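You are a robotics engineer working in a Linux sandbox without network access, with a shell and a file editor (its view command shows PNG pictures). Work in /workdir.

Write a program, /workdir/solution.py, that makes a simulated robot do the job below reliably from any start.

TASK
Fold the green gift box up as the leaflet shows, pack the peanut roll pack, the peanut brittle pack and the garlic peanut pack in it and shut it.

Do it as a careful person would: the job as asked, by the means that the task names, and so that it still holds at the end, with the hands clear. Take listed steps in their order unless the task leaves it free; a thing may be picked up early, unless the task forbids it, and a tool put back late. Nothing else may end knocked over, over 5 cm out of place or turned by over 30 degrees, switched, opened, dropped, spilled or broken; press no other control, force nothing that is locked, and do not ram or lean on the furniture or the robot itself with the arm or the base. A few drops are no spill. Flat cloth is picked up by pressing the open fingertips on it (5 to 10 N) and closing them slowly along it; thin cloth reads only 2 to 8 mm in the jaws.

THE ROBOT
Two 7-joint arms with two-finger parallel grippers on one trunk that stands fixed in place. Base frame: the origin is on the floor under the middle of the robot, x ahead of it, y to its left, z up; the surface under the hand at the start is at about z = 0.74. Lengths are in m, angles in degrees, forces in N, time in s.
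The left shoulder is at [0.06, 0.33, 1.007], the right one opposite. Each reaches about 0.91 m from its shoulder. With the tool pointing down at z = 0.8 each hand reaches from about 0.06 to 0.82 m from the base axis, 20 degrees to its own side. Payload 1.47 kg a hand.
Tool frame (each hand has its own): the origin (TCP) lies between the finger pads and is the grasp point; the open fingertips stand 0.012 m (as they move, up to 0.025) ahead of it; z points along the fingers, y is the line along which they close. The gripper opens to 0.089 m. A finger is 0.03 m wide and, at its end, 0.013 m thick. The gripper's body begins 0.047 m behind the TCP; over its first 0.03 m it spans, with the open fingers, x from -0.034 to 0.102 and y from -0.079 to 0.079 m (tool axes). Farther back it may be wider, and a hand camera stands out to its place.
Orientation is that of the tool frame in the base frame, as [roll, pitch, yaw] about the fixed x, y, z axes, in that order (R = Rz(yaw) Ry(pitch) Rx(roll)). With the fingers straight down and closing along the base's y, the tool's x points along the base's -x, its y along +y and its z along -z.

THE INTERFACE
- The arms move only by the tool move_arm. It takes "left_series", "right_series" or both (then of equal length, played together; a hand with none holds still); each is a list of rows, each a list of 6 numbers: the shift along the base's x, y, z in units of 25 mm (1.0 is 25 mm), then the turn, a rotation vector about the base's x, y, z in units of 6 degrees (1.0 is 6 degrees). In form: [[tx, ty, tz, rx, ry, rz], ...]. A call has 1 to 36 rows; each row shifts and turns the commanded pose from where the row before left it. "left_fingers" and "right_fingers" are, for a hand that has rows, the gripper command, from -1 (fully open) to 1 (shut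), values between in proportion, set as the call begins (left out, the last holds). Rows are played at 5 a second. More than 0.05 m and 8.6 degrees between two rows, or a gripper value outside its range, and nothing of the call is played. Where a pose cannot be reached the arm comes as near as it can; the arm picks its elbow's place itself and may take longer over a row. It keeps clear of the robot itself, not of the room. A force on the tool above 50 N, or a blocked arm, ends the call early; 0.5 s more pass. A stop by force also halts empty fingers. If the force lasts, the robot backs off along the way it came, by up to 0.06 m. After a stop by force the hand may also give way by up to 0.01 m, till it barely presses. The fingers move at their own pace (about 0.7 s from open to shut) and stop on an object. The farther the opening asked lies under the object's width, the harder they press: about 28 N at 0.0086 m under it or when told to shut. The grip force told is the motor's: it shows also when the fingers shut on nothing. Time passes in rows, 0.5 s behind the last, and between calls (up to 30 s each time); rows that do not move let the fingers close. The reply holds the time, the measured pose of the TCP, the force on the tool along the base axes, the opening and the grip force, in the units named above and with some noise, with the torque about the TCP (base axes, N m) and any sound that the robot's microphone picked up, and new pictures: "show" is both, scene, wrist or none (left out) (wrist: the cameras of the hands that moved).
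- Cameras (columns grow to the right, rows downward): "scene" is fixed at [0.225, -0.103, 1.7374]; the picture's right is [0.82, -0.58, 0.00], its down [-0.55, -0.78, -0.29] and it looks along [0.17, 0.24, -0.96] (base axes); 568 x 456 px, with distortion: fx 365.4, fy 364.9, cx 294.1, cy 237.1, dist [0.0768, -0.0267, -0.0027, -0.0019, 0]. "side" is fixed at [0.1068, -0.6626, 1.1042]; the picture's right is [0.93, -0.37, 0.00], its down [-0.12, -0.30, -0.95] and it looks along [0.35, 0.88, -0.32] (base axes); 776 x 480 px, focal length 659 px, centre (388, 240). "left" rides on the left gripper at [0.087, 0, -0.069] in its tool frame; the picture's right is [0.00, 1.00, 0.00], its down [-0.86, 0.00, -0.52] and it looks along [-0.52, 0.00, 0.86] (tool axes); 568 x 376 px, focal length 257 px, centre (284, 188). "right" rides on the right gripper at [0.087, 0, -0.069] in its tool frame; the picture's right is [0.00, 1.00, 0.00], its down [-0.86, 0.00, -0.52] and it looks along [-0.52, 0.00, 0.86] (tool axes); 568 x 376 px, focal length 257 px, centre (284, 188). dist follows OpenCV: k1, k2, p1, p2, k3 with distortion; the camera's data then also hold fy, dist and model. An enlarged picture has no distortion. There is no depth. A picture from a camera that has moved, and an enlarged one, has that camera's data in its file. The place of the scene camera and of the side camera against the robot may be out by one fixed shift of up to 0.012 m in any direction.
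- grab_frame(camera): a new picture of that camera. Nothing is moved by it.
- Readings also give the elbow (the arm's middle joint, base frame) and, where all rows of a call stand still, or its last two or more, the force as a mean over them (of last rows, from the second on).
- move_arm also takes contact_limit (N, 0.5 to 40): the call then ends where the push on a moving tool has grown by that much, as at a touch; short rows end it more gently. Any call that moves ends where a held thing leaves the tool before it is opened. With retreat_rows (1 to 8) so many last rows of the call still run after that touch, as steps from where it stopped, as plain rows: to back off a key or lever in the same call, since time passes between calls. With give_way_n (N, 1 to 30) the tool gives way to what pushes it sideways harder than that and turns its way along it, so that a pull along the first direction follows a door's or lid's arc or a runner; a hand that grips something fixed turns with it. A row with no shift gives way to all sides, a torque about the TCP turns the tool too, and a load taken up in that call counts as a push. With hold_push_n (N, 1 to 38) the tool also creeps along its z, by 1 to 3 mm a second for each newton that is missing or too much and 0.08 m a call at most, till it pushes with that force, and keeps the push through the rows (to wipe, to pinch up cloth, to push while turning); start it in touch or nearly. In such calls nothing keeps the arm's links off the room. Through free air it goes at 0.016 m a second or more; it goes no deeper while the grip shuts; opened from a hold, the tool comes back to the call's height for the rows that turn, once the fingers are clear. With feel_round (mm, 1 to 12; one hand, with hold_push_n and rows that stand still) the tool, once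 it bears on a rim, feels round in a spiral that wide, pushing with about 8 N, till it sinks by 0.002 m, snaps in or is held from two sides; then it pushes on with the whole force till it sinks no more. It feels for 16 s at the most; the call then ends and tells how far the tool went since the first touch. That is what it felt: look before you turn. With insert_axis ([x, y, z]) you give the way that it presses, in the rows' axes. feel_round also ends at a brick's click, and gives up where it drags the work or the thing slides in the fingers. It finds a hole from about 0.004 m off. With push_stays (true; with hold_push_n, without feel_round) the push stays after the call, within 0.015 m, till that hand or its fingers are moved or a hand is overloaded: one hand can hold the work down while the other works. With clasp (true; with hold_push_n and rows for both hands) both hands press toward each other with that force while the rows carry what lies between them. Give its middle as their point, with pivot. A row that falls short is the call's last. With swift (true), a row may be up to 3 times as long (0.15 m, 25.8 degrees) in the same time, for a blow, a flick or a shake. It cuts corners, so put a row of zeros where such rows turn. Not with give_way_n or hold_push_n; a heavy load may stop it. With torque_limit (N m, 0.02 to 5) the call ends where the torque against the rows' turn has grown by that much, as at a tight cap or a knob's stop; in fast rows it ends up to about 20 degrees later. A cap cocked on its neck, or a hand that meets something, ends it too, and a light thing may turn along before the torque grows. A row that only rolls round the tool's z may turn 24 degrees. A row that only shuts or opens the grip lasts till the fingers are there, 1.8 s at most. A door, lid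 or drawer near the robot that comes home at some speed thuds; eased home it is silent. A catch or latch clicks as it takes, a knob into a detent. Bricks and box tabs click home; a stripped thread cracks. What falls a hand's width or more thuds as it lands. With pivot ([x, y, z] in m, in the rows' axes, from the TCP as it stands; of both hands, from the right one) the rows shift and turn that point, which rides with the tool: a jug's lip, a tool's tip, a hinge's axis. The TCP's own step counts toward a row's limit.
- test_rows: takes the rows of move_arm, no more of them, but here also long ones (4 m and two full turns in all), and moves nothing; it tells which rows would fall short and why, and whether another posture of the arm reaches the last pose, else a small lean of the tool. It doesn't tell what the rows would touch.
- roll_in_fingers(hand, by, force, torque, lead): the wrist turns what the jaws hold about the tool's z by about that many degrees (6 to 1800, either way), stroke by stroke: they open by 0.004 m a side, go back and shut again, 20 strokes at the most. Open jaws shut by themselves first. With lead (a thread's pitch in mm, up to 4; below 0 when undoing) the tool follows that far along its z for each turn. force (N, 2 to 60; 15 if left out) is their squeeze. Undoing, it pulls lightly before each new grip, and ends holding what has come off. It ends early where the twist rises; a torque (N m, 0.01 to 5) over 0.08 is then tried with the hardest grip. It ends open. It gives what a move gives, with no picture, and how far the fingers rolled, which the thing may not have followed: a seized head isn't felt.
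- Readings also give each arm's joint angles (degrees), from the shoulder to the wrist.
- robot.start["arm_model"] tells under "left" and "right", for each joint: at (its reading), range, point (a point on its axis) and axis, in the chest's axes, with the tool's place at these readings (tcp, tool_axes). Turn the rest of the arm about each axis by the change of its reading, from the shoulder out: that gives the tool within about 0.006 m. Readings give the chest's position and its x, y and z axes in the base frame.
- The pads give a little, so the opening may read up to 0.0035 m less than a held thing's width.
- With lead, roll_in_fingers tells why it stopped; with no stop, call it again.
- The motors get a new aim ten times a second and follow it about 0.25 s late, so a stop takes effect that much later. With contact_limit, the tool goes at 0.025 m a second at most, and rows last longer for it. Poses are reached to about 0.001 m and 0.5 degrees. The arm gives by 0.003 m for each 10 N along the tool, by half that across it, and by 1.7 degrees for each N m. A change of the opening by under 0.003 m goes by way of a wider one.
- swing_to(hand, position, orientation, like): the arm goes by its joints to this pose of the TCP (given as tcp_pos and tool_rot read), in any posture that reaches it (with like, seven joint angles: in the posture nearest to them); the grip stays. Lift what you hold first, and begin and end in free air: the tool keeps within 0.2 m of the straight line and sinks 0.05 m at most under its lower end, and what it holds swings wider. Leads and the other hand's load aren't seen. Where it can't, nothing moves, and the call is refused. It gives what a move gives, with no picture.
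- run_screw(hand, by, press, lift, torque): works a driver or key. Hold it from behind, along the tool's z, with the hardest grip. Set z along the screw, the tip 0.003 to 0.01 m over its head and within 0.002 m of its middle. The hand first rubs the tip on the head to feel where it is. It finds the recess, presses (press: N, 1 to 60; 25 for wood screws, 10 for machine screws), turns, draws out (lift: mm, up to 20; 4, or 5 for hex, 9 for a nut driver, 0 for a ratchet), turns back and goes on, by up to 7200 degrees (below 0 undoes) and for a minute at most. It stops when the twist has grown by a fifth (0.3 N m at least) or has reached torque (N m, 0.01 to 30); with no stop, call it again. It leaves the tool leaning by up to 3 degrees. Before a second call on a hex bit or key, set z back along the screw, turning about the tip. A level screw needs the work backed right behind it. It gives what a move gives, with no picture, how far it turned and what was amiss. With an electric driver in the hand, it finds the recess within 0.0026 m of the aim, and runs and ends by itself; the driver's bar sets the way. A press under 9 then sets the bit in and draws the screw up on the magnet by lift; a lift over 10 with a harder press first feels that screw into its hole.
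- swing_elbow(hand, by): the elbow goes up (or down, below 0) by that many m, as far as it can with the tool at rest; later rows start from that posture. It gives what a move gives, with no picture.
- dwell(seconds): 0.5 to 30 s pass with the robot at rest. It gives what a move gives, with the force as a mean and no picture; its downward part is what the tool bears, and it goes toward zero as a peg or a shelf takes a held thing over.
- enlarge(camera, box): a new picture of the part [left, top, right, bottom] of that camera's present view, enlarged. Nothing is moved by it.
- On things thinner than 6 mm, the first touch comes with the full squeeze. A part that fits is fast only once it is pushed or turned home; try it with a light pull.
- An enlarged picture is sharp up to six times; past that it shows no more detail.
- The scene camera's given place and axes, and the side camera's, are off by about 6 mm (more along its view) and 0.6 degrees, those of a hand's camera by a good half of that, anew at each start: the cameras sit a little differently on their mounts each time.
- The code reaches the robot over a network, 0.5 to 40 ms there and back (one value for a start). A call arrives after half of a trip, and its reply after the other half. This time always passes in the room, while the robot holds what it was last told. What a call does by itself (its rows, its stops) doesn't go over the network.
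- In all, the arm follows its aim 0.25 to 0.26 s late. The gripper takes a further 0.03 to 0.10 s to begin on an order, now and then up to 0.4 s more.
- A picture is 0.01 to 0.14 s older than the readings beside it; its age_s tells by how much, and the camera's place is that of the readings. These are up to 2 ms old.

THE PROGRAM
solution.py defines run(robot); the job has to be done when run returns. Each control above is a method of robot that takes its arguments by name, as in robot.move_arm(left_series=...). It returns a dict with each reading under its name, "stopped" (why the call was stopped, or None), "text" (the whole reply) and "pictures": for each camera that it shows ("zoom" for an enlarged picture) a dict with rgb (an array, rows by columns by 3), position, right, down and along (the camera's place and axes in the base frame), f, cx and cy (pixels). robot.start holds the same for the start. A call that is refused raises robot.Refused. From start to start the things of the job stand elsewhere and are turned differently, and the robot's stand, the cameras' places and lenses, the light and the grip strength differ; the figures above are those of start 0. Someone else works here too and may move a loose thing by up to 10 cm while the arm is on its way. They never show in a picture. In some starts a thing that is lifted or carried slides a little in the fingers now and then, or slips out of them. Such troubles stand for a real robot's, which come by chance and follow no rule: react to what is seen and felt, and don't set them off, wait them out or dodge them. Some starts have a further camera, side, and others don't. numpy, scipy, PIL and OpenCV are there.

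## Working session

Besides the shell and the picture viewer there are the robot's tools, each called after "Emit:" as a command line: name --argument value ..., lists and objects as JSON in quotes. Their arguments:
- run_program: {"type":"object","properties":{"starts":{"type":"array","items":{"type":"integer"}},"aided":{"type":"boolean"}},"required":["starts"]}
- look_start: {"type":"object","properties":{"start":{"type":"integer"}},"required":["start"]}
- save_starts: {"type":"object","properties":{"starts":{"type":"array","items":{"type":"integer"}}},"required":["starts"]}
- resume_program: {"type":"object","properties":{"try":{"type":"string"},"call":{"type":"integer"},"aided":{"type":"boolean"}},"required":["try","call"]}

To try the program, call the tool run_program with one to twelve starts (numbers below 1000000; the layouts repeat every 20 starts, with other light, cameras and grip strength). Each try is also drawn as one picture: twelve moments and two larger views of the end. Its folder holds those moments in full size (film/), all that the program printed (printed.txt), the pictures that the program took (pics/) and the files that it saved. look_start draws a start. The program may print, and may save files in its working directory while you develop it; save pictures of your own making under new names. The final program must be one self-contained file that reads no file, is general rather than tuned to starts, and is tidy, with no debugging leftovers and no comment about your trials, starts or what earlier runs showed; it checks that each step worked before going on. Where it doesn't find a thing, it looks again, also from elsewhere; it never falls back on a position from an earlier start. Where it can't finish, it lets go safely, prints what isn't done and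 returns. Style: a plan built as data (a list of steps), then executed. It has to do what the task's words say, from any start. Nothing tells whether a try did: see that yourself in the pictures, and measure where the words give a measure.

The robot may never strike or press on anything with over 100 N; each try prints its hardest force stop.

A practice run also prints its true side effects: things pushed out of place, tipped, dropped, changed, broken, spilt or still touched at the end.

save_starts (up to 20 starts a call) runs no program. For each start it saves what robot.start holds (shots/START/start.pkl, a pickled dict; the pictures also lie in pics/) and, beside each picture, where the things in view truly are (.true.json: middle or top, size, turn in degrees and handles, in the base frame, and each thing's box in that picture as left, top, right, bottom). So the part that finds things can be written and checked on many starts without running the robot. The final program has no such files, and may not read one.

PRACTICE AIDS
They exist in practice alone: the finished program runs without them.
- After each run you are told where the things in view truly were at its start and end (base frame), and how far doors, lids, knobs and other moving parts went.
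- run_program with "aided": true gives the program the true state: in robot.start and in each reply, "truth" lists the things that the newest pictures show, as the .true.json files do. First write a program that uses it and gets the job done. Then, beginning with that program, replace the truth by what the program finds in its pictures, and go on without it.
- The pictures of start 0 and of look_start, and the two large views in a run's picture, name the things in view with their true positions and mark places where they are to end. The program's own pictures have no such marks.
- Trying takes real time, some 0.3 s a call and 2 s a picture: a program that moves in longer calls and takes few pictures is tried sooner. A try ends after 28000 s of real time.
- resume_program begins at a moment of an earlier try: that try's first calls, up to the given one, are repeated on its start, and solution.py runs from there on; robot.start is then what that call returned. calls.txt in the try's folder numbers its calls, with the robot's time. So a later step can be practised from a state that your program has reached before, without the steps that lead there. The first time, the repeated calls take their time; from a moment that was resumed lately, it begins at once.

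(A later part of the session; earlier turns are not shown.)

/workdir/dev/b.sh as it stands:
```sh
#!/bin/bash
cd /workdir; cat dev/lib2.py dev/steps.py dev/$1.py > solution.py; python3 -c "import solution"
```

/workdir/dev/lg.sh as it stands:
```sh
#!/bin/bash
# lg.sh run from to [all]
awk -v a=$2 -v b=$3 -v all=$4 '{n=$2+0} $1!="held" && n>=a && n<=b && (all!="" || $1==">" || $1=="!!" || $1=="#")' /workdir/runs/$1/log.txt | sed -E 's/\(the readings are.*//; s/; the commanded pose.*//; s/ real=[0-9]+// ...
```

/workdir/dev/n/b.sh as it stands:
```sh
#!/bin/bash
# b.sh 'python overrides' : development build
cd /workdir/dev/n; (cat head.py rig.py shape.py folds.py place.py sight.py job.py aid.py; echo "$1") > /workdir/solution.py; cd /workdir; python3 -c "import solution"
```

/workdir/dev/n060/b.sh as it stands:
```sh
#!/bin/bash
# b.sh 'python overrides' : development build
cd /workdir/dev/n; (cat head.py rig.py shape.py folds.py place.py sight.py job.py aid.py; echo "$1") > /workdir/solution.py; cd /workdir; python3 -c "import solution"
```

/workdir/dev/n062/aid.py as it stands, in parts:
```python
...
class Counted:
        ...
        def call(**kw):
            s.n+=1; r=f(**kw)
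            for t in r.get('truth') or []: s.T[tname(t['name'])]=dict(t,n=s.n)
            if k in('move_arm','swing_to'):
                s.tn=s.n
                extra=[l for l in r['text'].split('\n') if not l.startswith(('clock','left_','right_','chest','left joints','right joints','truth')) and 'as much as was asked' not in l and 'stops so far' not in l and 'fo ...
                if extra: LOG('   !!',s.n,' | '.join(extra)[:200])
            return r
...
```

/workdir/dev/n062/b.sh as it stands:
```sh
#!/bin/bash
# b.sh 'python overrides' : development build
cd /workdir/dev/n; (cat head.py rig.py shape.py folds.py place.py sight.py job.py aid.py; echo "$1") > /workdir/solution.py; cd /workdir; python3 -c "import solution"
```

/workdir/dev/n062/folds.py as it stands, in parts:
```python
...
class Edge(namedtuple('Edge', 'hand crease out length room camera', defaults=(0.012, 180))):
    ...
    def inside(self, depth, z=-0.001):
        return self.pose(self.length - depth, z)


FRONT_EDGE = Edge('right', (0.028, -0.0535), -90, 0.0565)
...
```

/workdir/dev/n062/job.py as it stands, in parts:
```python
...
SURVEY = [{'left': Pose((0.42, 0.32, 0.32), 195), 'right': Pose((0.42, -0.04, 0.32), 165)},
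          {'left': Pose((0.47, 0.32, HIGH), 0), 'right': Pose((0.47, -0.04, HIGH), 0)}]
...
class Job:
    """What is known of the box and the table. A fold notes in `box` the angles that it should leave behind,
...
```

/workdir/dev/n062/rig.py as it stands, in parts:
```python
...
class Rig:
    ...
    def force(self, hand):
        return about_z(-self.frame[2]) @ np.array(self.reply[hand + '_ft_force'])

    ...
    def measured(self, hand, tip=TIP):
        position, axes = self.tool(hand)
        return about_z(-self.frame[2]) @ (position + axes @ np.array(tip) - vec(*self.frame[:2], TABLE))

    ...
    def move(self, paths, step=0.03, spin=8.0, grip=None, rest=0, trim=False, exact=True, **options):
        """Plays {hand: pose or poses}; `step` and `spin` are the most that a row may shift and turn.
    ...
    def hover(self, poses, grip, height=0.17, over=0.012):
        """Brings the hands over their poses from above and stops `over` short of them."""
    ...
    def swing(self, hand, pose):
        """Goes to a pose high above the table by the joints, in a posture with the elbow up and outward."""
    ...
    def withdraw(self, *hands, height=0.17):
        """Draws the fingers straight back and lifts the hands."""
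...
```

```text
truly, parts that move: green gift box back wall turns from 90 (shut) to 0 (open) degrees: -0 at the start, -0.1 to 151.8 on the way, 87.7 at the end; green gift box front wall turns from 90 (shut) to 0 (open) degrees: 0 at the start, 0 to 149.3 on the way, 90.5 at the end; green gift box left outer wall turns from 90 (shut) to 0 (open) degrees: -0 at the start, -0.1 to 93 on the way, 89.5 at the end; green gift box left back ear turns from 90 (shut) to 0 (open) degrees: 0 at the start, -15.9 to 148.5 on the way, 89.5 at the end; green gift box left front ear turns from 90 (shut) to 0 (open) degrees: -0 at the start, -9.9 to 151.9 on the way, 89.5 at the end; green gift box left wall top turns from 90 (shut) to 0 (open) degrees: 0 at the start, -2.9 to 88.3 on the way, 86.7 at the end; green gift box right outer wall turns from 90 (shut) to 0 (open) degrees: -0 at the start, -1.7 to 90.5 on the way, 89.6 at the end; green gift box right back ear turns from 90 (shut) to 0 (open) degrees: 0 at the start, -15.9 to 152.4 on the way, 89.5 at the end
The box is folded, packed and shut.
END 482 t=1050 real=1745

start 47: the program ran to its end; ended at 1057 s after 490 calls; force stops 0; side effects: none; picture: runs/062_start47/film.png
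truly, at the start (base frame, m): green gift box middle [0.406, 0.18, 0.741], turned -23.0 degrees; peanut roll pack middle [0.347, -0.233, 0.754], turned -42.0 degrees; green gift box inside top [0.407, 0.183, 0.742], turned -23.0 degrees; peanut brittle pack middle [0.405, -0.175, 0.754], turned -45.0 degrees; garlic peanut pack middle [0.462, -0.116, 0.754], turned -48.0 degrees; snack tray middle [0.405, -0.175, 0.746], turned -44.0 degrees; green gift box front wall middle [0.374, 0.104, 0.741], turned to 0.0 degrees (shut 90.0, open 0.0); green gift box right outer wall middle [0.518, 0.133, 0.741], turned to -0.0 degrees (shut 90.0, open 0.0); green gift box back wall middle [0.437, 0.255, 0.741], turned to -0.0 degrees (shut 90.0, open 0.0); green gift box right front ear middle [0.48, 0.062, 0.741], turned to -0.0 degrees (shut 90.0, open 0.0); green gift box right back ear middle [0.542, 0.21, 0.741], turned to 0.0 degrees (shut 90.0, open 0.0); green gift box right wall top middle [0.547, 0.121, 0.741], turned to 0.0 degrees (shut 90.0, open 0.0); green gift box right inner wall middle [0.575, 0.109, 0.741], turned to 0.0 degrees (shut 90.0, open 0.0); green gift box left outer wall middle [0.293, 0.226, 0.741], turned to -0.0 degrees (shut 90.0, open 0.0); green gift box left front ear middle [0.269, 0.149, 0.741], turned to -0.0 degrees (shut 90.0, open 0.0); green gift box left back ear middle [0.331, 0.298, 0.741], turned to 0.0 degrees (shut 90.0, open 0.0)
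truly, at the end (base frame, m): green gift box middle [0.479, 0.109, 0.741], turned -79.0 degrees; peanut roll pack middle [0.465, 0.165, 0.752], turned -170.0 degrees; green gift box inside top [0.483, 0.11, 0.742], turned -79.0 degrees; peanut brittle pack middle [0.486, 0.056, 0.752], turned -170.0 degrees; garlic peanut pack middle [0.48, 0.111, 0.752], turned 10.0 degrees; green gift box left wall top middle [0.463, 0.199, 0.798], turned to 86.5 degrees (shut 90.0, open 0.0); green gift box right wall top middle [0.496, 0.019, 0.798], turned to 86.1 degrees (shut 90.0, open 0.0); gift box leaflet middle [0.761, 0.247, 0.873], turned -86.0 degrees; green gift box left back ear middle [0.494, 0.204, 0.769], turned to 89.4 degrees (shut 90.0, open 0.0); green gift box lid middle [0.484, 0.11, 0.796], turned to 96.2 degrees (shut 90.0, open 0.0); green gift box left lid wing middle [0.468, 0.194, 0.775], turned to 89.0 degrees (shut 90.0, open 0.0); green gift box front wall middle [0.427, 0.099, 0.769], turned to 89.7 degrees (shut 90.0, open 0.0); green gift box tuck flap middle [0.431, 0.1, 0.768], turned to 82.8 degrees (shut 90.0, open 0.0); green gift box left inner wall middle [0.463, 0.196, 0.77], turned to 92.7 degrees (shut 90.0, open 0.0); green gift box left outer wall middle [0.462, 0.201, 0.77], turned to 89.5 degrees (shut 90.0, open 0.0); green gift box right front ear middle [0.467, 0.014, 0.768], turned to 89.5 degrees (shut 90.0, open 0.0)
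truly, parts that move: green gift box front wall turns from 90 (shut) to 0 (open) degrees: 0 at the start, 0 to 148.4 on the way, 89.7 at the end; green gift box right outer wall turns from 90 (shut) to 0 (open) degrees: -0 at the start, -0.5 to 90.4 on the way, 89.6 at the end; green gift box back wall turns from 90 (shut) to 0 (open) degrees: -0 at the start, -0.2 to 150.1 on the way, 86 at the end; green gift box right front ear turns from 90 (shut) to 0 (open) degrees: -0 at the start, -9 to 150.4 on the way, 89.5 at the end; green gift box right back ear turns from 90 (shut) to 0 (open) degrees: 0 at the start, -12.1 to 151.1 on the way, 89.4 at the end; green gift box right wall top turns from 90 (shut) to 0 (open) degrees: 0 at the start, -2.9 to 88.5 on the way, 86.1 at the end; green gift box right inner wall turns from 90 (shut) to 0 (open) degrees: 0 at the start, 0 to 137.2 on the way, 93.9 at the end; green gift box left outer wall turns from 90 (shut) to 0 (open) degrees: -0 at the start, -0.1 to 92.8 on the way, 89.5 at the end
The box is folded, packed and shut.
END 490 t=1057 real=1793

start 49: the program ran to its end; ended at 1064 s after 499 calls; force stops 0; side effects: none; picture: runs/062_start49/film.png
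truly, at the start (base frame, m): green gift box middle [0.54, 0.117, 0.741], turned -52.0 degrees; peanut roll pack middle [0.665, -0.211, 0.754], turned -173.0 degrees; green gift box inside top [0.543, 0.12, 0.742], turned -52.0 degrees; peanut brittle pack middle [0.672, -0.293, 0.754], turned -176.0 degrees; garlic peanut pack middle [0.678, -0.374, 0.754], turned -179.0 degrees; green gift box left front ear middle [0.406, 0.157, 0.741], turned to -0.0 degrees (shut 90.0, open 0.0); green gift box front wall middle [0.476, 0.067, 0.741], turned to 0.0 degrees (shut 90.0, open 0.0); green gift box left outer wall middle [0.464, 0.213, 0.741], turned to -0.0 degrees (shut 90.0, open 0.0); green gift box left wall top middle [0.445, 0.237, 0.741], turned to 0.0 degrees (shut 90.0, open 0.0); green gift box left inner wall middle [0.426, 0.261, 0.741], turned to 0.0 degrees (shut 90.0, open 0.0); green gift box left back ear middle [0.532, 0.257, 0.741], turned to 0.0 degrees (shut 90.0, open 0.0); green gift box back wall middle [0.604, 0.168, 0.741], turned to -0.0 degrees (shut 90.0, open 0.0); green gift box right front ear middle [0.548, -0.022, 0.741], turned to -0.0 degrees (shut 90.0, open 0.0); green gift box right outer wall middle [0.615, 0.022, 0.741], turned to -0.0 degrees (shut 90.0, open 0.0); green gift box right wall top middle [0.635, -0.002, 0.741], turned to 0.0 degrees (shut 90.0, open 0.0); green gift box right back ear middle [0.674, 0.078, 0.741], turned to 0.0 degrees (shut 90.0, open 0.0)
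truly, at the end (base frame, m): green gift box middle [0.479, 0.051, 0.741], turned -85.0 degrees; peanut roll pack middle [0.479, 0.113, 0.752], turned -175.0 degrees; green gift box inside top [0.483, 0.052, 0.742], turned -85.0 degrees; peanut brittle pack middle [0.487, -0.005, 0.752], turned -173.0 degrees; garlic peanut pack middle [0.481, 0.053, 0.752], turned -174.0 degrees; green gift box left wall top middle [0.471, 0.142, 0.798], turned to 86.1 degrees (shut 90.0, open 0.0); green gift box right wall top middle [0.486, -0.039, 0.798], turned to 85.0 degrees (shut 90.0, open 0.0); green gift box left back ear middle [0.501, 0.145, 0.768], turned to 89.5 degrees (shut 90.0, open 0.0); green gift box left lid wing middle [0.471, 0.137, 0.775], turned to 89.0 degrees (shut 90.0, open 0.0); green gift box lid middle [0.479, 0.051, 0.796], turned to 91.4 degrees (shut 90.0, open 0.0); green gift box left inner wall middle [0.471, 0.14, 0.77], turned to 93.2 degrees (shut 90.0, open 0.0); green gift box left outer wall middle [0.471, 0.145, 0.77], turned to 89.5 degrees (shut 90.0, open 0.0); green gift box front wall middle [0.424, 0.047, 0.769], turned to 88.1 degrees (shut 90.0, open 0.0); green gift box right front ear middle [0.455, -0.042, 0.769], turned to 89.5 degrees (shut 90.0, open 0.0); green gift box tuck flap middle [0.427, 0.047, 0.768], turned to 88.1 degrees (shut 90.0, open 0.0); green gift box right lid wing middle [0.485, -0.034, 0.775], turned to 88.1 degrees (shut 90.0, open 0.0)
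truly, parts that move: green gift box left front ear turns from 90 (shut) to 0 (open) degrees: -0 at the start, -10 to 154 on the way, 89.5 at the end; green gift box front wall turns from 90 (shut) to 0 (open) degrees: 0 at the start, 0 to 149.4 on the way, 88.1 at the end; green gift box left outer wall turns from 90 (shut) to 0 (open) degrees: -0 at the start, -0.1 to 92.9 on the way, 89.5 at the end; green gift box left wall top turns from 90 (shut) to 0 (open) degrees: 0 at the start, -1.8 to 87.8 on the way, 86.1 at the end; green gift box left inner wall turns from 90 (shut) to 0 (open) degrees: 0 at the start, 0 to 139.2 on the way, 93.2 at the end; green gift box left back ear turns from 90 (shut) to 0 (open) degrees: 0 at the start, -10.9 to 144.8 on the way, 89.5 at the end; green gift box back wall turns from 90 (shut) to 0 (open) degrees: -0 at the start, -0.1 to 149.3 on the way, 90.9 at the end; green gift box right front ear turns from 90 (shut) to 0 (open) degrees: -0 at the start, -10 to 153.8 on the way, 89.5 at the end
Trying to shut the lid: a wing or the flap does not go into the box.
The box is folded, packed and shut.
END 499 t=1064 real=1830

start 50: the program ran to its end; ended at 1064 s after 509 calls; force stops 1, the hardest at 56 N; side effects: none; picture: runs/062_start50/film.png
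truly, at the start (base frame, m): green gift box middle [0.4, 0.122, 0.741], turned -27.0 degrees; peanut roll pack middle [0.387, -0.169, 0.754], turned -125.0 degrees; green gift box inside top [0.402, 0.126, 0.742], turned -27.0 degrees; peanut brittle pack middle [0.452, -0.219, 0.754], turned -128.0 degrees; garlic peanut pack middle [0.517, -0.269, 0.754], turned -131.0 degrees; snack tray middle [0.452, -0.219, 0.746], turned -127.0 degrees; green gift box back wall middle [0.437, 0.196, 0.741], turned to -0.0 degrees (shut 90.0, open 0.0); green gift box right outer wall middle [0.509, 0.067, 0.741], turned to -0.0 degrees (shut 90.0, open 0.0); large pastry sheet middle [0.694, -0.27, 0.756]; green gift box right back ear middle [0.539, 0.142, 0.741], turned to 0.0 degrees (shut 90.0, open 0.0); green gift box front wall middle [0.363, 0.049, 0.741], turned to 0.0 degrees (shut 90.0, open 0.0); green gift box right wall top middle [0.537, 0.053, 0.741], turned to 0.0 degrees (shut 90.0, open 0.0); green gift box right front ear middle [0.466, -0.001, 0.741], turned to -0.0 degrees (shut 90.0, open 0.0); green gift box right inner wall middle [0.564, 0.04, 0.741], turned to 0.0 degrees (shut 90.0, open 0.0); green gift box lid middle [0.474, 0.268, 0.741], turned to -0.0 degrees (shut 90.0, open 0.0); green gift box right lid wing middle [0.569, 0.221, 0.741], turned to 0.0 degrees (shut 90.0, open 0.0)
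truly, at the end (base frame, m): green gift box middle [0.503, 0.025, 0.741], turned -86.0 degrees; peanut roll pack middle [0.501, 0.078, 0.752], turned 4.0 degrees; green gift box inside top [0.507, 0.026, 0.742], turned -86.0 degrees; peanut brittle pack middle [0.502, -0.017, 0.752], turned 4.0 degrees; garlic peanut pack middle [0.495, 0.028, 0.752], turned 2.0 degrees; green gift box left wall top middle [0.497, 0.116, 0.798], turned to 87.0 degrees (shut 90.0, open 0.0); green gift box left lid wing middle [0.501, 0.11, 0.785], turned to 91.2 degrees (shut 90.0, open 0.0); green gift box lid middle [0.511, 0.026, 0.806], turned to 87.9 degrees (shut 90.0, open 0.0); green gift box tuck flap middle [0.456, 0.022, 0.788], turned to 90.0 degrees (shut 90.0, open 0.0); green gift box left back ear middle [0.53, 0.118, 0.77], turned to 89.5 degrees (shut 90.0, open 0.0); green gift box right wall top middle [0.509, -0.066, 0.798], turned to 84.7 degrees (shut 90.0, open 0.0); gift box leaflet middle [0.772, 0.197, 0.873], turned -91.0 degrees; green gift box left inner wall middle [0.497, 0.114, 0.77], turned to 92.2 degrees (shut 90.0, open 0.0); green gift box left outer wall middle [0.497, 0.119, 0.77], turned to 89.5 degrees (shut 90.0, open 0.0); green gift box right lid wing middle [0.512, -0.058, 0.785], turned to 93.1 degrees (shut 90.0, open 0.0); green gift box front wall middle [0.45, 0.022, 0.769], turned to 90.8 degrees (shut 90.0, open 0.0)
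truly, parts that move: green gift box back wall turns from 90 (shut) to 0 (open) degrees: -0 at the start, -0.1 to 150.5 on the way, 83.4 at the end; green gift box right outer wall turns from 90 (shut) to 0 (open) degrees: -0 at the start, -2.2 to 90.5 on the way, 89.5 at the end; green gift box right back ear turns from 90 (shut) to 0 (open) degrees: 0 at the start, -12.6 to 150.2 on the way, 89.4 at the end; green gift box front wall turns from 90 (shut) to 0 (open) degrees: 0 at the start, 0 to 148.2 on the way, 90.8 at the end; green gift box right wall top turns from 90 (shut) to 0 (open) degrees: 0 at the start, -2.9 to 87.4 on the way, 84.7 at the end; green gift box right front ear turns from 90 (shut) to 0 (open) degrees: -0 at the start, -8.9 to 154.5 on the way, 89.5 at the end; green gift box right inner wall turns from 90 (shut) to 0 (open) degrees: 0 at the start, 0 to 138.1 on the way, 94.6 at the end; green gift box lid turns from 90 (shut) to 0 (open) degrees: -0 at the start, -54.8 to 88.1 on the way, 87.9 at the end
Trying to shut the lid: the lid stops too high.
Trying to press the lid home: the lid stops too high.
Trying to press the lid home: the lid stops too high.
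The box is folded, packed and shut.
END 509 t=1064 real=1810

start 51: the program ran to its end; ended at 1213 s after 568 calls; force stops 5, the hardest at 50 N; side effects: none; picture: runs/062_start51/film.png
truly, at the start (base frame, m): green gift box middle [0.377, 0.042, 0.741], turned -56.0 degrees; peanut roll pack middle [0.581, -0.271, 0.754], turned 102.0 degrees; green gift box inside top [0.38, 0.044, 0.742], turned -56.0 degrees; peanut brittle pack middle [0.5, -0.286, 0.754], turned 99.0 degrees; garlic peanut pack middle [0.42, -0.301, 0.754], turned 96.0 degrees; green gift box back wall middle [0.445, 0.087, 0.741], turned to -0.0 degrees (shut 90.0, open 0.0); green gift box front wall middle [0.309, -0.003, 0.741], turned to 0.0 degrees (shut 90.0, open 0.0); green gift box right outer wall middle [0.444, -0.06, 0.741], turned to -0.0 degrees (shut 90.0, open 0.0); green gift box right back ear middle [0.507, -0.009, 0.741], turned to 0.0 degrees (shut 90.0, open 0.0); green gift box right front ear middle [0.373, -0.098, 0.741], turned to -0.0 degrees (shut 90.0, open 0.0); green gift box left outer wall middle [0.309, 0.143, 0.741], turned to -0.0 degrees (shut 90.0, open 0.0); green gift box right wall top middle [0.461, -0.085, 0.741], turned to 0.0 degrees (shut 90.0, open 0.0); snack tray middle [0.5, -0.286, 0.746], turned 100.0 degrees; green gift box left back ear middle [0.38, 0.182, 0.741], turned to 0.0 degrees (shut 90.0, open 0.0); green gift box left front ear middle [0.246, 0.093, 0.741], turned to -0.0 degrees (shut 90.0, open 0.0); green gift box lid middle [0.512, 0.132, 0.741], turned to -0.0 degrees (shut 90.0, open 0.0)
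truly, at the end (base frame, m): green gift box middle [0.467, 0.053, 0.741], turned -85.0 degrees; peanut roll pack middle [0.461, 0.113, 0.752], turned -174.0 degrees; green gift box inside top [0.471, 0.054, 0.742], turned -85.0 degrees; peanut brittle pack middle [0.475, -0.004, 0.752], turned -175.0 degrees; garlic peanut pack middle [0.462, 0.055, 0.752], turned 5.0 degrees; green gift box left wall top middle [0.459, 0.144, 0.798], turned to 86.6 degrees (shut 90.0, open 0.0); green gift box right wall top middle [0.475, -0.038, 0.798], turned to 84.7 degrees (shut 90.0, open 0.0); green gift box lid middle [0.471, 0.054, 0.796], turned to 95.5 degrees (shut 90.0, open 0.0); green gift box left back ear middle [0.49, 0.147, 0.769], turned to 89.4 degrees (shut 90.0, open 0.0); green gift box left lid wing middle [0.463, 0.139, 0.775], turned to 89.0 degrees (shut 90.0, open 0.0); green gift box front wall middle [0.412, 0.048, 0.769], turned to 86.2 degrees (shut 90.0, open 0.0); green gift box right front ear middle [0.443, -0.04, 0.769], turned to 89.4 degrees (shut 90.0, open 0.0); green gift box tuck flap middle [0.417, 0.049, 0.768], turned to 83.6 degrees (shut 90.0, open 0.0); green gift box left inner wall middle [0.459, 0.141, 0.77], turned to 92.7 degrees (shut 90.0, open 0.0); green gift box left outer wall middle [0.458, 0.146, 0.77], turned to 89.5 degrees (shut 90.0, open 0.0); green gift box right lid wing middle [0.478, -0.031, 0.775], turned to 91.1 degrees (shut 90.0, open 0.0)
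truly, parts that move: green gift box back wall turns from 90 (shut) to 0 (open) degrees: -0 at the start, -0 to 150.7 on the way, 86.8 at the end; green gift box front wall turns from 90 (shut) to 0 (open) degrees: 0 at the start, 0 to 150 on the way, 86.2 at the end; green gift box right outer wall turns from 90 (shut) to 0 (open) degrees: -0 at the start, -0.1 to 90.4 on the way, 89.5 at the end; green gift box right back ear turns from 90 (shut) to 0 (open) degrees: 0 at the start, -13.3 to 152.7 on the way, 89.4 at the end; green gift box right front ear turns from 90 (shut) to 0 (open) degrees: -0 at the start, -10.2 to 166.9 on the way, 89.4 at the end; green gift box left outer wall turns from 90 (shut) to 0 (open) degrees: -0 at the start, -0.2 to 93.1 on the way, 89.5 at the end; green gift box right wall top turns from 90 (shut) to 0 (open) degrees: 0 at the start, -2.9 to 87.8 on the way, 84.7 at the end; green gift box left back ear turns from 90 (shut) to 0 (open) degrees: 0 at the start, -13.3 to 149 on the way, 89.4 at the end
Trying to move the box to a handy place for the long walls: stopped in row 3 (right hand): the force on the tool passed its limit at 50 N (the readings are from after the stop); the commanded pose is now the measured one.
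Trying to move the box to a handy place for the long walls: stopped in row 5 (left hand): the force on the tool passed its limit at 50 N (the readings are from after the stop); the commanded pose is now the measured one.
Trying to raise the front wall: stopped in row 4 (right hand): the force on the tool passed its limit at 50 N (the readings are from after the stop); the commanded pose is now the measured one.
Trying to stand the tuck flap up: stopped in row 8 (right hand): the force on the tool passed its limit at 50 N (the readings are from after the stop); the commanded pose is now the measured one.
Trying to stand the tuck flap up: stopped in row 7 (right hand): the force on the tool passed its limit at 50 N (the readings are from after the stop); the commanded pose is now the measured one.
The box is folded, packed and shut.
END 568 t=1213 real=1975
```

```bash
cd /workdir; dev/lg.sh 062_start40 0 135 all | cut -c1-200; echo; dev/lg.sh 062_start51 0 150 all | grep -v "^ =" | cut -c1-200
```

```text
survey q1.00 [473 225 20] (array([-0.2, 0.7]), np.float64(0.5))
# 15 move box for long walls t=28
 !! 25 row 7 (left hand): force on tool passed its limit at 50 N 
  25 halt [-1 0 1] [-3 -1 3] [71 256 1] [1 -146 0] 0.0 0.0 [-73 22 49 137 -36 34 -75] [5 63 57 82 -56 68 -27]
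 = 27 (array([-4.8, -17.1]), -10)
 > 40 look q1.00 [473 225 20] moved [0.5 0.3] 0 | E[-0.4 1.3] -0 
# 40 move box for long walls t=75
 !! 51 row 7 (left hand): force on tool passed its limit at 50 N 
  51 halt [0 1 -1] [-1 -3 1] [72 259 1] [6 -143 0] 0.0 0.0 [-73 22 49 136 -36 34 -75] [6 63 56 80 -56 68 -28]
 = 53 (array([-1.2, -14.6]), -9)
 > 67 look q0.99 [474 226 20] moved [1.4 0.2] 0 | E[-0.2 1 ] 0 
# 67 move box for long walls t=124
 !! 78 row 4 (left hand): force on tool passed its limit at 50 N 
  78 halt [-1 1 2] [-1 -2 2] [41 276 1] [24 -132 1] 0.0 0.2 [-79 17 52 143 -32 30 -72] [9 67 58 72 -58 71 -38]
 = 80 (array([2 , -4.8]), -2)
 > 94 look q0.99 [476 227 20] moved [1.8 0.2] 0 | E[0.3 0.6] 0 
# 94 move box for long walls t=171
 !! 95 left hand out of reach, approached as far as arm can: row 4 (row 4: arm would meet other arm; short by 0.021 m and 2.0 degrees) | right hand out of reach, approached as far as arm can
  95 halt [1 1 0] [1 -1 -1] [29 44 267] [-55 -44 266] 0.0 0.0 [-100 21 115 114 -16 77 69] [12 53 82 66 -56 96 -129]
 = 97 (array([-0.3, -0.6]), 0)
 > 101 look q1.00 [476 227 20] moved [-0.1 -0.1] -0 | E[0.2 0.6] 0 
# 101 raise front wall t=178
 > 124 look q0.99 [476 228 20] moved [0.9 1.6] 0 F75 | E[-0.5 0.6] 0 
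# 124 stand tuck flap up t=228

survey q1.00 [376 43 -56] (array([-0.5, 0.5]), np.float64(-0.4))
# 15 move box for long walls t=30
 !! 23 row 3 (right hand): force on tool passed its limit at 50 N 
  23 halt [-1 -1 2] [-1 0 0] [27 294 1] [28 -134 0] 0.0 0.4 [-25 52 50 96 -49 55 -102] [-1 7 50 152 -11 26 25]
 > 36 look q1.00 [377 42 -56] moved [0.1 0 ] 0 | E[-0.6 -0.1] -0 
# 36 move box for long walls t=70
 !! 44 row 5 (left hand): force on tool passed its limit at 50 N 
  44 halt [-1 0 0] [0 -1 1] [-158 76 0] [159 76 0] 0.1 0.1 [-75 28 88 156 -54 38 4] [6 35 28 109 -27 42 -74]
 > 57 look q0.99 [377 42 -56] moved [0.3 -0.2] 0 | E[-0.3 -0.3] -0 
# 57 raise front wall t=111
 !! 63 row 4 (right hand): force on tool passed its limit at 50 N 
  63 halt [0 0 0] [0 1 1] [28 295 1] [29 -136 1] 0.1 0.1 [-28 56 55 95 -54 59 -100] [-1 6 50 152 -10 26 25]
 > 74 look q1.00 [377 42 -56] moved [-0.3 0.3] -0 | E[-0.6 -0 ] -0 
# 74 raise front wall t=146
 > 96 look q0.88 [375 45 -57] moved [-3.6 -0.2] -1 F77 | E[-0.6 -0.2] -0 
# 96 stand tuck flap up t=197
 !! 104 row 8 (right hand): force on tool passed its limit at 50 N 
  104 halt [-1 0 1] [1 0 2] [28 281 1] [27 -74 0] 0.0 0.0 [-25 51 50 98 -49 55 -102] [7 16 40 141 -22 28 33]
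 > 117 look q0.84 [374 45 -57] moved [-0.3 -0.6] -0 F77 | E[-0.3 -0 ] -0 
# 117 stand tuck flap up t=238
 !! 124 row 7 (right hand): force on tool passed its limit at 50 N 
  124 halt [-2 -2 2] [1 1 1] [28 282 1] [27 -86 1] 0.0 0.1 [-28 55 56 97 -55 58 -100] [8 11 39 148 -25 20 37]
 > 136 look q0.85 [374 45 -57] moved [-0 -0.2] -0 F77 | E[-0.4 -0.2] -0 
# 136 stand tuck flap up t=275
```

```bash
cd /workdir/dev/n; cat > /tmp/probe.py <<'EOF'
def run(robot):
    job=Job(Counted(robot)); rig=job.rig
    for hand, pose in SURVEY[0].items(): rig.swing(hand, pose)
    rig.frame=(.377,.042,-56); e=FRONT_EDGE; h='right'
    def show(tag): print(tag,np.round(rig.measured(h)*1000,1),np.round(rig.force(h),1),np.round(rig.reply[h+'_joint angles'],1),np.round(rig.reply[h+'_elbow'],3)*1000,rig.reply['clock'],(rig.reply['stopped'] or '')[:30])
    for rep in range(2):
        rig.hover({h:e.inside(-.022,0)},{h:0},over=.006); show('hover')
        for z in (3,2,1,0,-.5,-1,-1,-1,-1.5,-2,-2,-2,-3,-3):
            try: rig.move({h:e.inside(-.022,z/1000)},step=.003)
            except Halt as x: pass
            show(z)
            if rig.reply['stopped']: break
        rig.withdraw(h)
        if rep==0:
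            rig.call('swing_elbow',hand=h,by=-.1); show('elbow'); print(rig.reply['text'][:200])
EOF
./b.sh "$(cat /tmp/probe.py)"
```

```text
(no output)
```

Emit:
run_program --starts '[51]'

```text
start 51: the program ran to its end; ended at 47 s after 38 calls; force stops 0; side effects: none; picture: runs/063_start51/film.png
truly, at the start (base frame, m): green gift box middle [0.377, 0.042, 0.741], turned -56.0 degrees; peanut roll pack middle [0.581, -0.271, 0.754], turned 102.0 degrees; green gift box inside top [0.38, 0.044, 0.742], turned -56.0 degrees; peanut brittle pack middle [0.5, -0.286, 0.754], turned 99.0 degrees; garlic peanut pack middle [0.42, -0.301, 0.754], turned 96.0 degrees; green gift box back wall middle [0.445, 0.087, 0.741], turned to -0.0 degrees (shut 90.0, open 0.0); green gift box front wall middle [0.309, -0.003, 0.741], turned to 0.0 degrees (shut 90.0, open 0.0); green gift box right outer wall middle [0.444, -0.06, 0.741], turned to -0.0 degrees (shut 90.0, open 0.0); green gift box right back ear middle [0.507, -0.009, 0.741], turned to 0.0 degrees (shut 90.0, open 0.0); green gift box right front ear middle [0.373, -0.098, 0.741], turned to -0.0 degrees (shut 90.0, open 0.0); green gift box left outer wall middle [0.309, 0.143, 0.741], turned to -0.0 degrees (shut 90.0, open 0.0); green gift box right wall top middle [0.461, -0.085, 0.741], turned to 0.0 degrees (shut 90.0, open 0.0); snack tray middle [0.5, -0.286, 0.746], turned 100.0 degrees; green gift box left back ear middle [0.38, 0.182, 0.741], turned to 0.0 degrees (shut 90.0, open 0.0); green gift box left front ear middle [0.246, 0.093, 0.741], turned to -0.0 degrees (shut 90.0, open 0.0); green gift box lid middle [0.512, 0.132, 0.741], turned to -0.0 degrees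 (shut 90.0, open 0.0)
truly, at the end (base frame, m): green gift box middle [0.377, 0.042, 0.741], turned -56.0 degrees; peanut roll pack middle [0.581, -0.271, 0.754], turned 102.0 degrees; green gift box inside top [0.38, 0.044, 0.742], turned -56.0 degrees; peanut brittle pack middle [0.5, -0.286, 0.754], turned 99.0 degrees; garlic peanut pack middle [0.42, -0.301, 0.754], turned 96.0 degrees; green gift box front wall middle [0.309, -0.003, 0.741], turned to 0.0 degrees (shut 90.0, open 0.0); green gift box right front ear middle [0.373, -0.098, 0.741], turned to -0.0 degrees (shut 90.0, open 0.0); green gift box left front ear middle [0.246, 0.093, 0.741], turned to -0.0 degrees (shut 90.0, open 0.0); green gift box right outer wall middle [0.444, -0.06, 0.741], turned to -0.0 degrees (shut 90.0, open 0.0); green gift box right wall top middle [0.461, -0.085, 0.741], turned to 0.0 degrees (shut 90.0, open 0.0); green gift box left outer wall middle [0.309, 0.143, 0.741], turned to -0.0 degrees (shut 90.0, open 0.0); green gift box right inner wall middle [0.478, -0.11, 0.741], turned to 0.0 degrees (shut 90.0, open 0.0); green gift box back wall middle [0.445, 0.087, 0.741], turned to -0.0 degrees (shut 90.0, open 0.0); green gift box left wall top middle [0.292, 0.169, 0.741], turned to -0.0 degrees (shut 90.0, open 0.0); green gift box right back ear middle [0.507, -0.009, 0.741], turned to 0.0 degrees (shut 90.0, open 0.0); green gift box left inner wall middle [0.275, 0.194, 0.741], turned to -0.0 degrees (shut 90.0, open 0.0)
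truly, parts that move: green gift box back wall turns from 90 (shut) to 0 (open) degrees: -0 at the start, -0 to -0 on the way, -0 at the end; green gift box front wall turns from 90 (shut) to 0 (open) degrees: 0 at the start, 0 to 0 on the way, 0 at the end; green gift box right outer wall turns from 90 (shut) to 0 (open) degrees: -0 at the start, -0 to -0 on the way, -0 at the end; green gift box right back ear turns from 90 (shut) to 0 (open) degrees: 0 at the start, 0 to 0 on the way, 0 at the end; green gift box right front ear turns from 90 (shut) to 0 (open) degrees: -0 at the start, -0 to -0 on the way, -0 at the end; green gift box left outer wall turns from 90 (shut) to 0 (open) degrees: -0 at the start, -0 to -0 on the way, -0 at the end; green gift box right wall top turns from 90 (shut) to 0 (open) degrees: 0 at the start, 0 to 0 on the way, 0 at the end; green gift box left back ear turns from 90 (shut) to 0 (open) degrees: 0 at the start, 0 to 0 on the way, 0 at the end
 27.    0.4] [  62. -249. 1293.] 24.5 
-2 [  28.6 -146.1    0.4] [-1.   1.3  2.7] [-53.4  -9.6 108.3 153.4  22.4  26.9   0.4] [  62. -249. 1293.] 25.2 
-2 [  28.6 -146.1    0.4] [-1.2 -0.3  3.6] [-53.4  -9.6 108.3 153.4  22.4  26.9   0.4] [  62. -249. 1293.] 25.9 
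-3 [  28.7 -146.2    0.3] [-0.3 -4.2 15.2] [-53.5  -9.6 108.4 153.4  22.5  26.9   0.3] [  62. -249. 1293.] 26.6 
-3 [  28.7 -146.2    0.3] [ 0.  -4.2 14.9] [-53.5  -9.6 108.4 153.4  22.5  26.9   0.3] [  62. -249. 1293.] 27.3 
elbow [  28.8 -147.5  171.1] [0.4 0.6 0. ] [-27.9 -59.7  62.3 139.1  49.6  85.1 -26.4] [-130. -174. 1175.] 31.1 
clock: 31.1
left_tcp_pos: [0.4199, 0.3194, 1.0836]
left_tool_rot: [180.0, -0.1, -164.9]
left_ft_force: [-0.5, 0.6, -1.0]
left_torque: [-0.02, -0.01, 0.01]
left_gripper_width: 0.0887
left_finger_force:
hover [  29.9 -147.7    8.1] [-0.  -0.2  0.2] [-36.5 -58.5  92.  147.7  72.3  64.5 -33.3] [-110. -138. 1159.] 33.9 
3 [  27.1 -146.2    3.1] [-0.1  0.7  0.2] [-37.2 -58.6  93.4 147.2  73.2  64.1 -32.8] [-109. -134. 1158.] 34.8 
2 [  27.2 -146.4    1.9] [-0.4 -0.2 -0.8] [-37.2 -58.6  93.6 147.2  73.4  63.9 -32.9] [-109. -134. 1158.] 35.5 
1 [  27.5 -146.6    0.6] [-0.5 -0.6 -0.1] [-37.4 -58.6  93.8 147.2  73.5  63.8 -32.9] [-108. -134. 1154.] 36.2 
0 [  27.4 -146.6    0.3] [-0.5  1.3  1.9] [-37.2 -58.6  93.9 147.4  73.7  63.6 -33. ] [-107. -136. 1156.] 36.9 
-0.5 [  27.5 -146.7    0.3] [-0.4  1.4  3.3] [-37.1 -58.6  93.9 147.4  73.8  63.6 -33. ] [-107. -136. 1156.] 37.6 
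-1 [  27.5 -146.8    0.3] [-0.1  0.3  5.1] [-37.1 -58.6  93.9 147.5  73.9  63.5 -33.1] [-107. -136. 1156.] 38.4 
-1 [  27.5 -146.8    0.3] [-1.2  0.8  4.5] [-37.1 -58.6  93.9 147.5  73.9  63.5 -33.1] [-107. -136. 1156.] 39.1 
-1 [  27.5 -146.8    0.3] [-0.8 -0.2  4.9] [-37.1 -58.6  93.9 147.5  73.9  63.5 -33.1] [-107. -136. 1156.] 39.8 
-1.5 [  27.5 -146.8    0.3] [0.5 0.5 4.9] [-37.1 -58.6  93.9 147.5  73.9  63.5 -33.1] [-107. -136. 1156.] 40.5 
-2 [  27.5 -146.8    0.3] [-2.5 -1.8  5.7] [-37.3 -58.5  93.9 147.4  73.7  63.6 -33.2] [-107. -136. 1156.] 41.2 
-2 [  27.5 -146.8    0.3] [-2.  -2.5  6. ] [-37.3 -58.5  93.9 147.4  73.7  63.6 -33.2] [-108. -135. 1158.] 41.9 
-2 [  27.5 -146.8    0.3] [-2.8 -1.8  5.6] [-37.3 -58.5  93.9 147.4  73.7  63.6 -33.2] [-108. -135. 1158.] 42.6 
-3 [  27.5 -146.8    0.3] [-2.4 -2.1  8.7] [-37.3 -58.5  93.9 147.4  73.7  63.6 -33.2] [-108. -135. 1158.] 43.3 
-3 [  27.5 -146.8    0.3] [-2.3 -3.2  8.8] [-37.3 -58.5  93.9 147.4  73.7  63.6 -33.2] [-108. -135. 1158.] 44.1
```

```bash
cd /workdir; head -12 runs/063_start51/printed.txt | cut -c1-160; dev/lg.sh 062_start51 15 23 all; sed -n 15,24p runs/062_start51/calls.txt; ls runs/062_start51 | head -30; ls runs/062_start51/pics | head
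```

```text
hover [  26.4 -146.4    6.2] [-0.7 -0.5 -0.4] [-48.6  -8.4 103.4 153.2  18.8  28.1   3.9] [  62. -253. 1295.] 17.0 
3 [  28.7 -147.3    3.9] [0.2 0.6 0.4] [-50.   -8.7 104.6 153.4  19.7  27.7   3. ] [  61. -254. 1294.] 17.9 
2 [  27.6 -147.4    2.8] [-0.1  0.2  0.1] [-50.8  -9.1 105.7 153.4  20.4  27.6   2.7] [  60. -251. 1294.] 18.6 
1 [  28.4 -147.2    2.1] [0.3 0.1 0.6] [-52.3  -9.1 107.  153.4  21.2  27.4   1.2] [  61. -252. 1296.] 19.5 
0 [  28.6 -146.9    0.8] [-0.   0.1  0.2] [-52.9  -9.5 107.8 153.3  21.9  27.3   0.9] [  62. -248. 1293.] 20.2 
-0.5 [  28.4 -146.9    0.8] [-0.4  0.   0.7] [-52.9  -9.5 107.8 153.3  21.9  27.3   0.9] [  62. -248. 1293.] 20.9 
-1 [  28.1 -146.     0.4] [ 0.2 -0.2  4.4] [-53.7  -9.9 108.7 153.1  22.6  27.3   0.4] [  61. -247. 1294.] 21.6 
-1 [  28.1 -146.     0.4] [-0.  -1.8  5.4] [-53.7  -9.9 108.7 153.1  22.6  27.2   0.4] [  61. -247. 1294.] 22.4 
-1 [  28.1 -146.     0.4] [-1.2 -1.   4.3] [-53.7  -9.9 108.7 153.1  22.6  27.2   0.4] [  61. -247. 1294.] 23.1 
-1.5 [  28.1 -146.     0.4] [-2.2 -0.9  3.5] [-53.7  -9.8 108.7 153.2  22.6  27.2   0.2] [  62. -248. 1294.] 23.8 
-2 [  28.6 -146.2    0.4] [-1.2  0.5  2.4] [-53.4  -9.6 108.3 153.4  22.4  27.    0.4] [  62. -249. 1293.] 24.5 
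-2 [  28.6 -146.1    0.4] [-1.   1.3  2.7] [-53.4  -9.6 108.3 153.4  22.4  26.9   0.4] [  62. -249. 1293.] 25.2 
# 15 move box for long walls t=30
 !! 23 row 3 (right hand): force on tool passed its limit at 50 N 
  23 halt [-1 -1 2] [-1 0 0] [27 294 1] [28 -134 0] 0.0 0.4 [-25 52 50 96 -49 55 -102] [-1 7 50 152 -11 26 25]
15 29.9 s grab_frame
16 37.5 s swing_to
17 40.7 s swing_to
18 42.4 s move_arm
19 44.3 s move_arm
20 46.4 s move_arm
21 47.9 s move_arm
22 49.2 s move_arm
23 50.2 s move_arm
24 50.2 s enlarge
calls.txt
film
film.png
j015.pk
j036.pk
j057.pk
j074.pk
j096.pk
j117.pk
j136.pk
j160.pk
j182.pk
j198.pk
j211.pk
j231.pk
j249.pk
j272.pk
j290.pk
j312.pk
j333.pk
j363.pk
j376.pk
j402.pk
j415.pk
j436.pk
j459.pk
j470.pk
j497.pk
j513.pk
j531.pk
000_left.json
000_left.png
000_right.json
000_right.png
000_scene.json
000_scene.png
000_side.json
000_side.png
005_left.json
005_left.png
```

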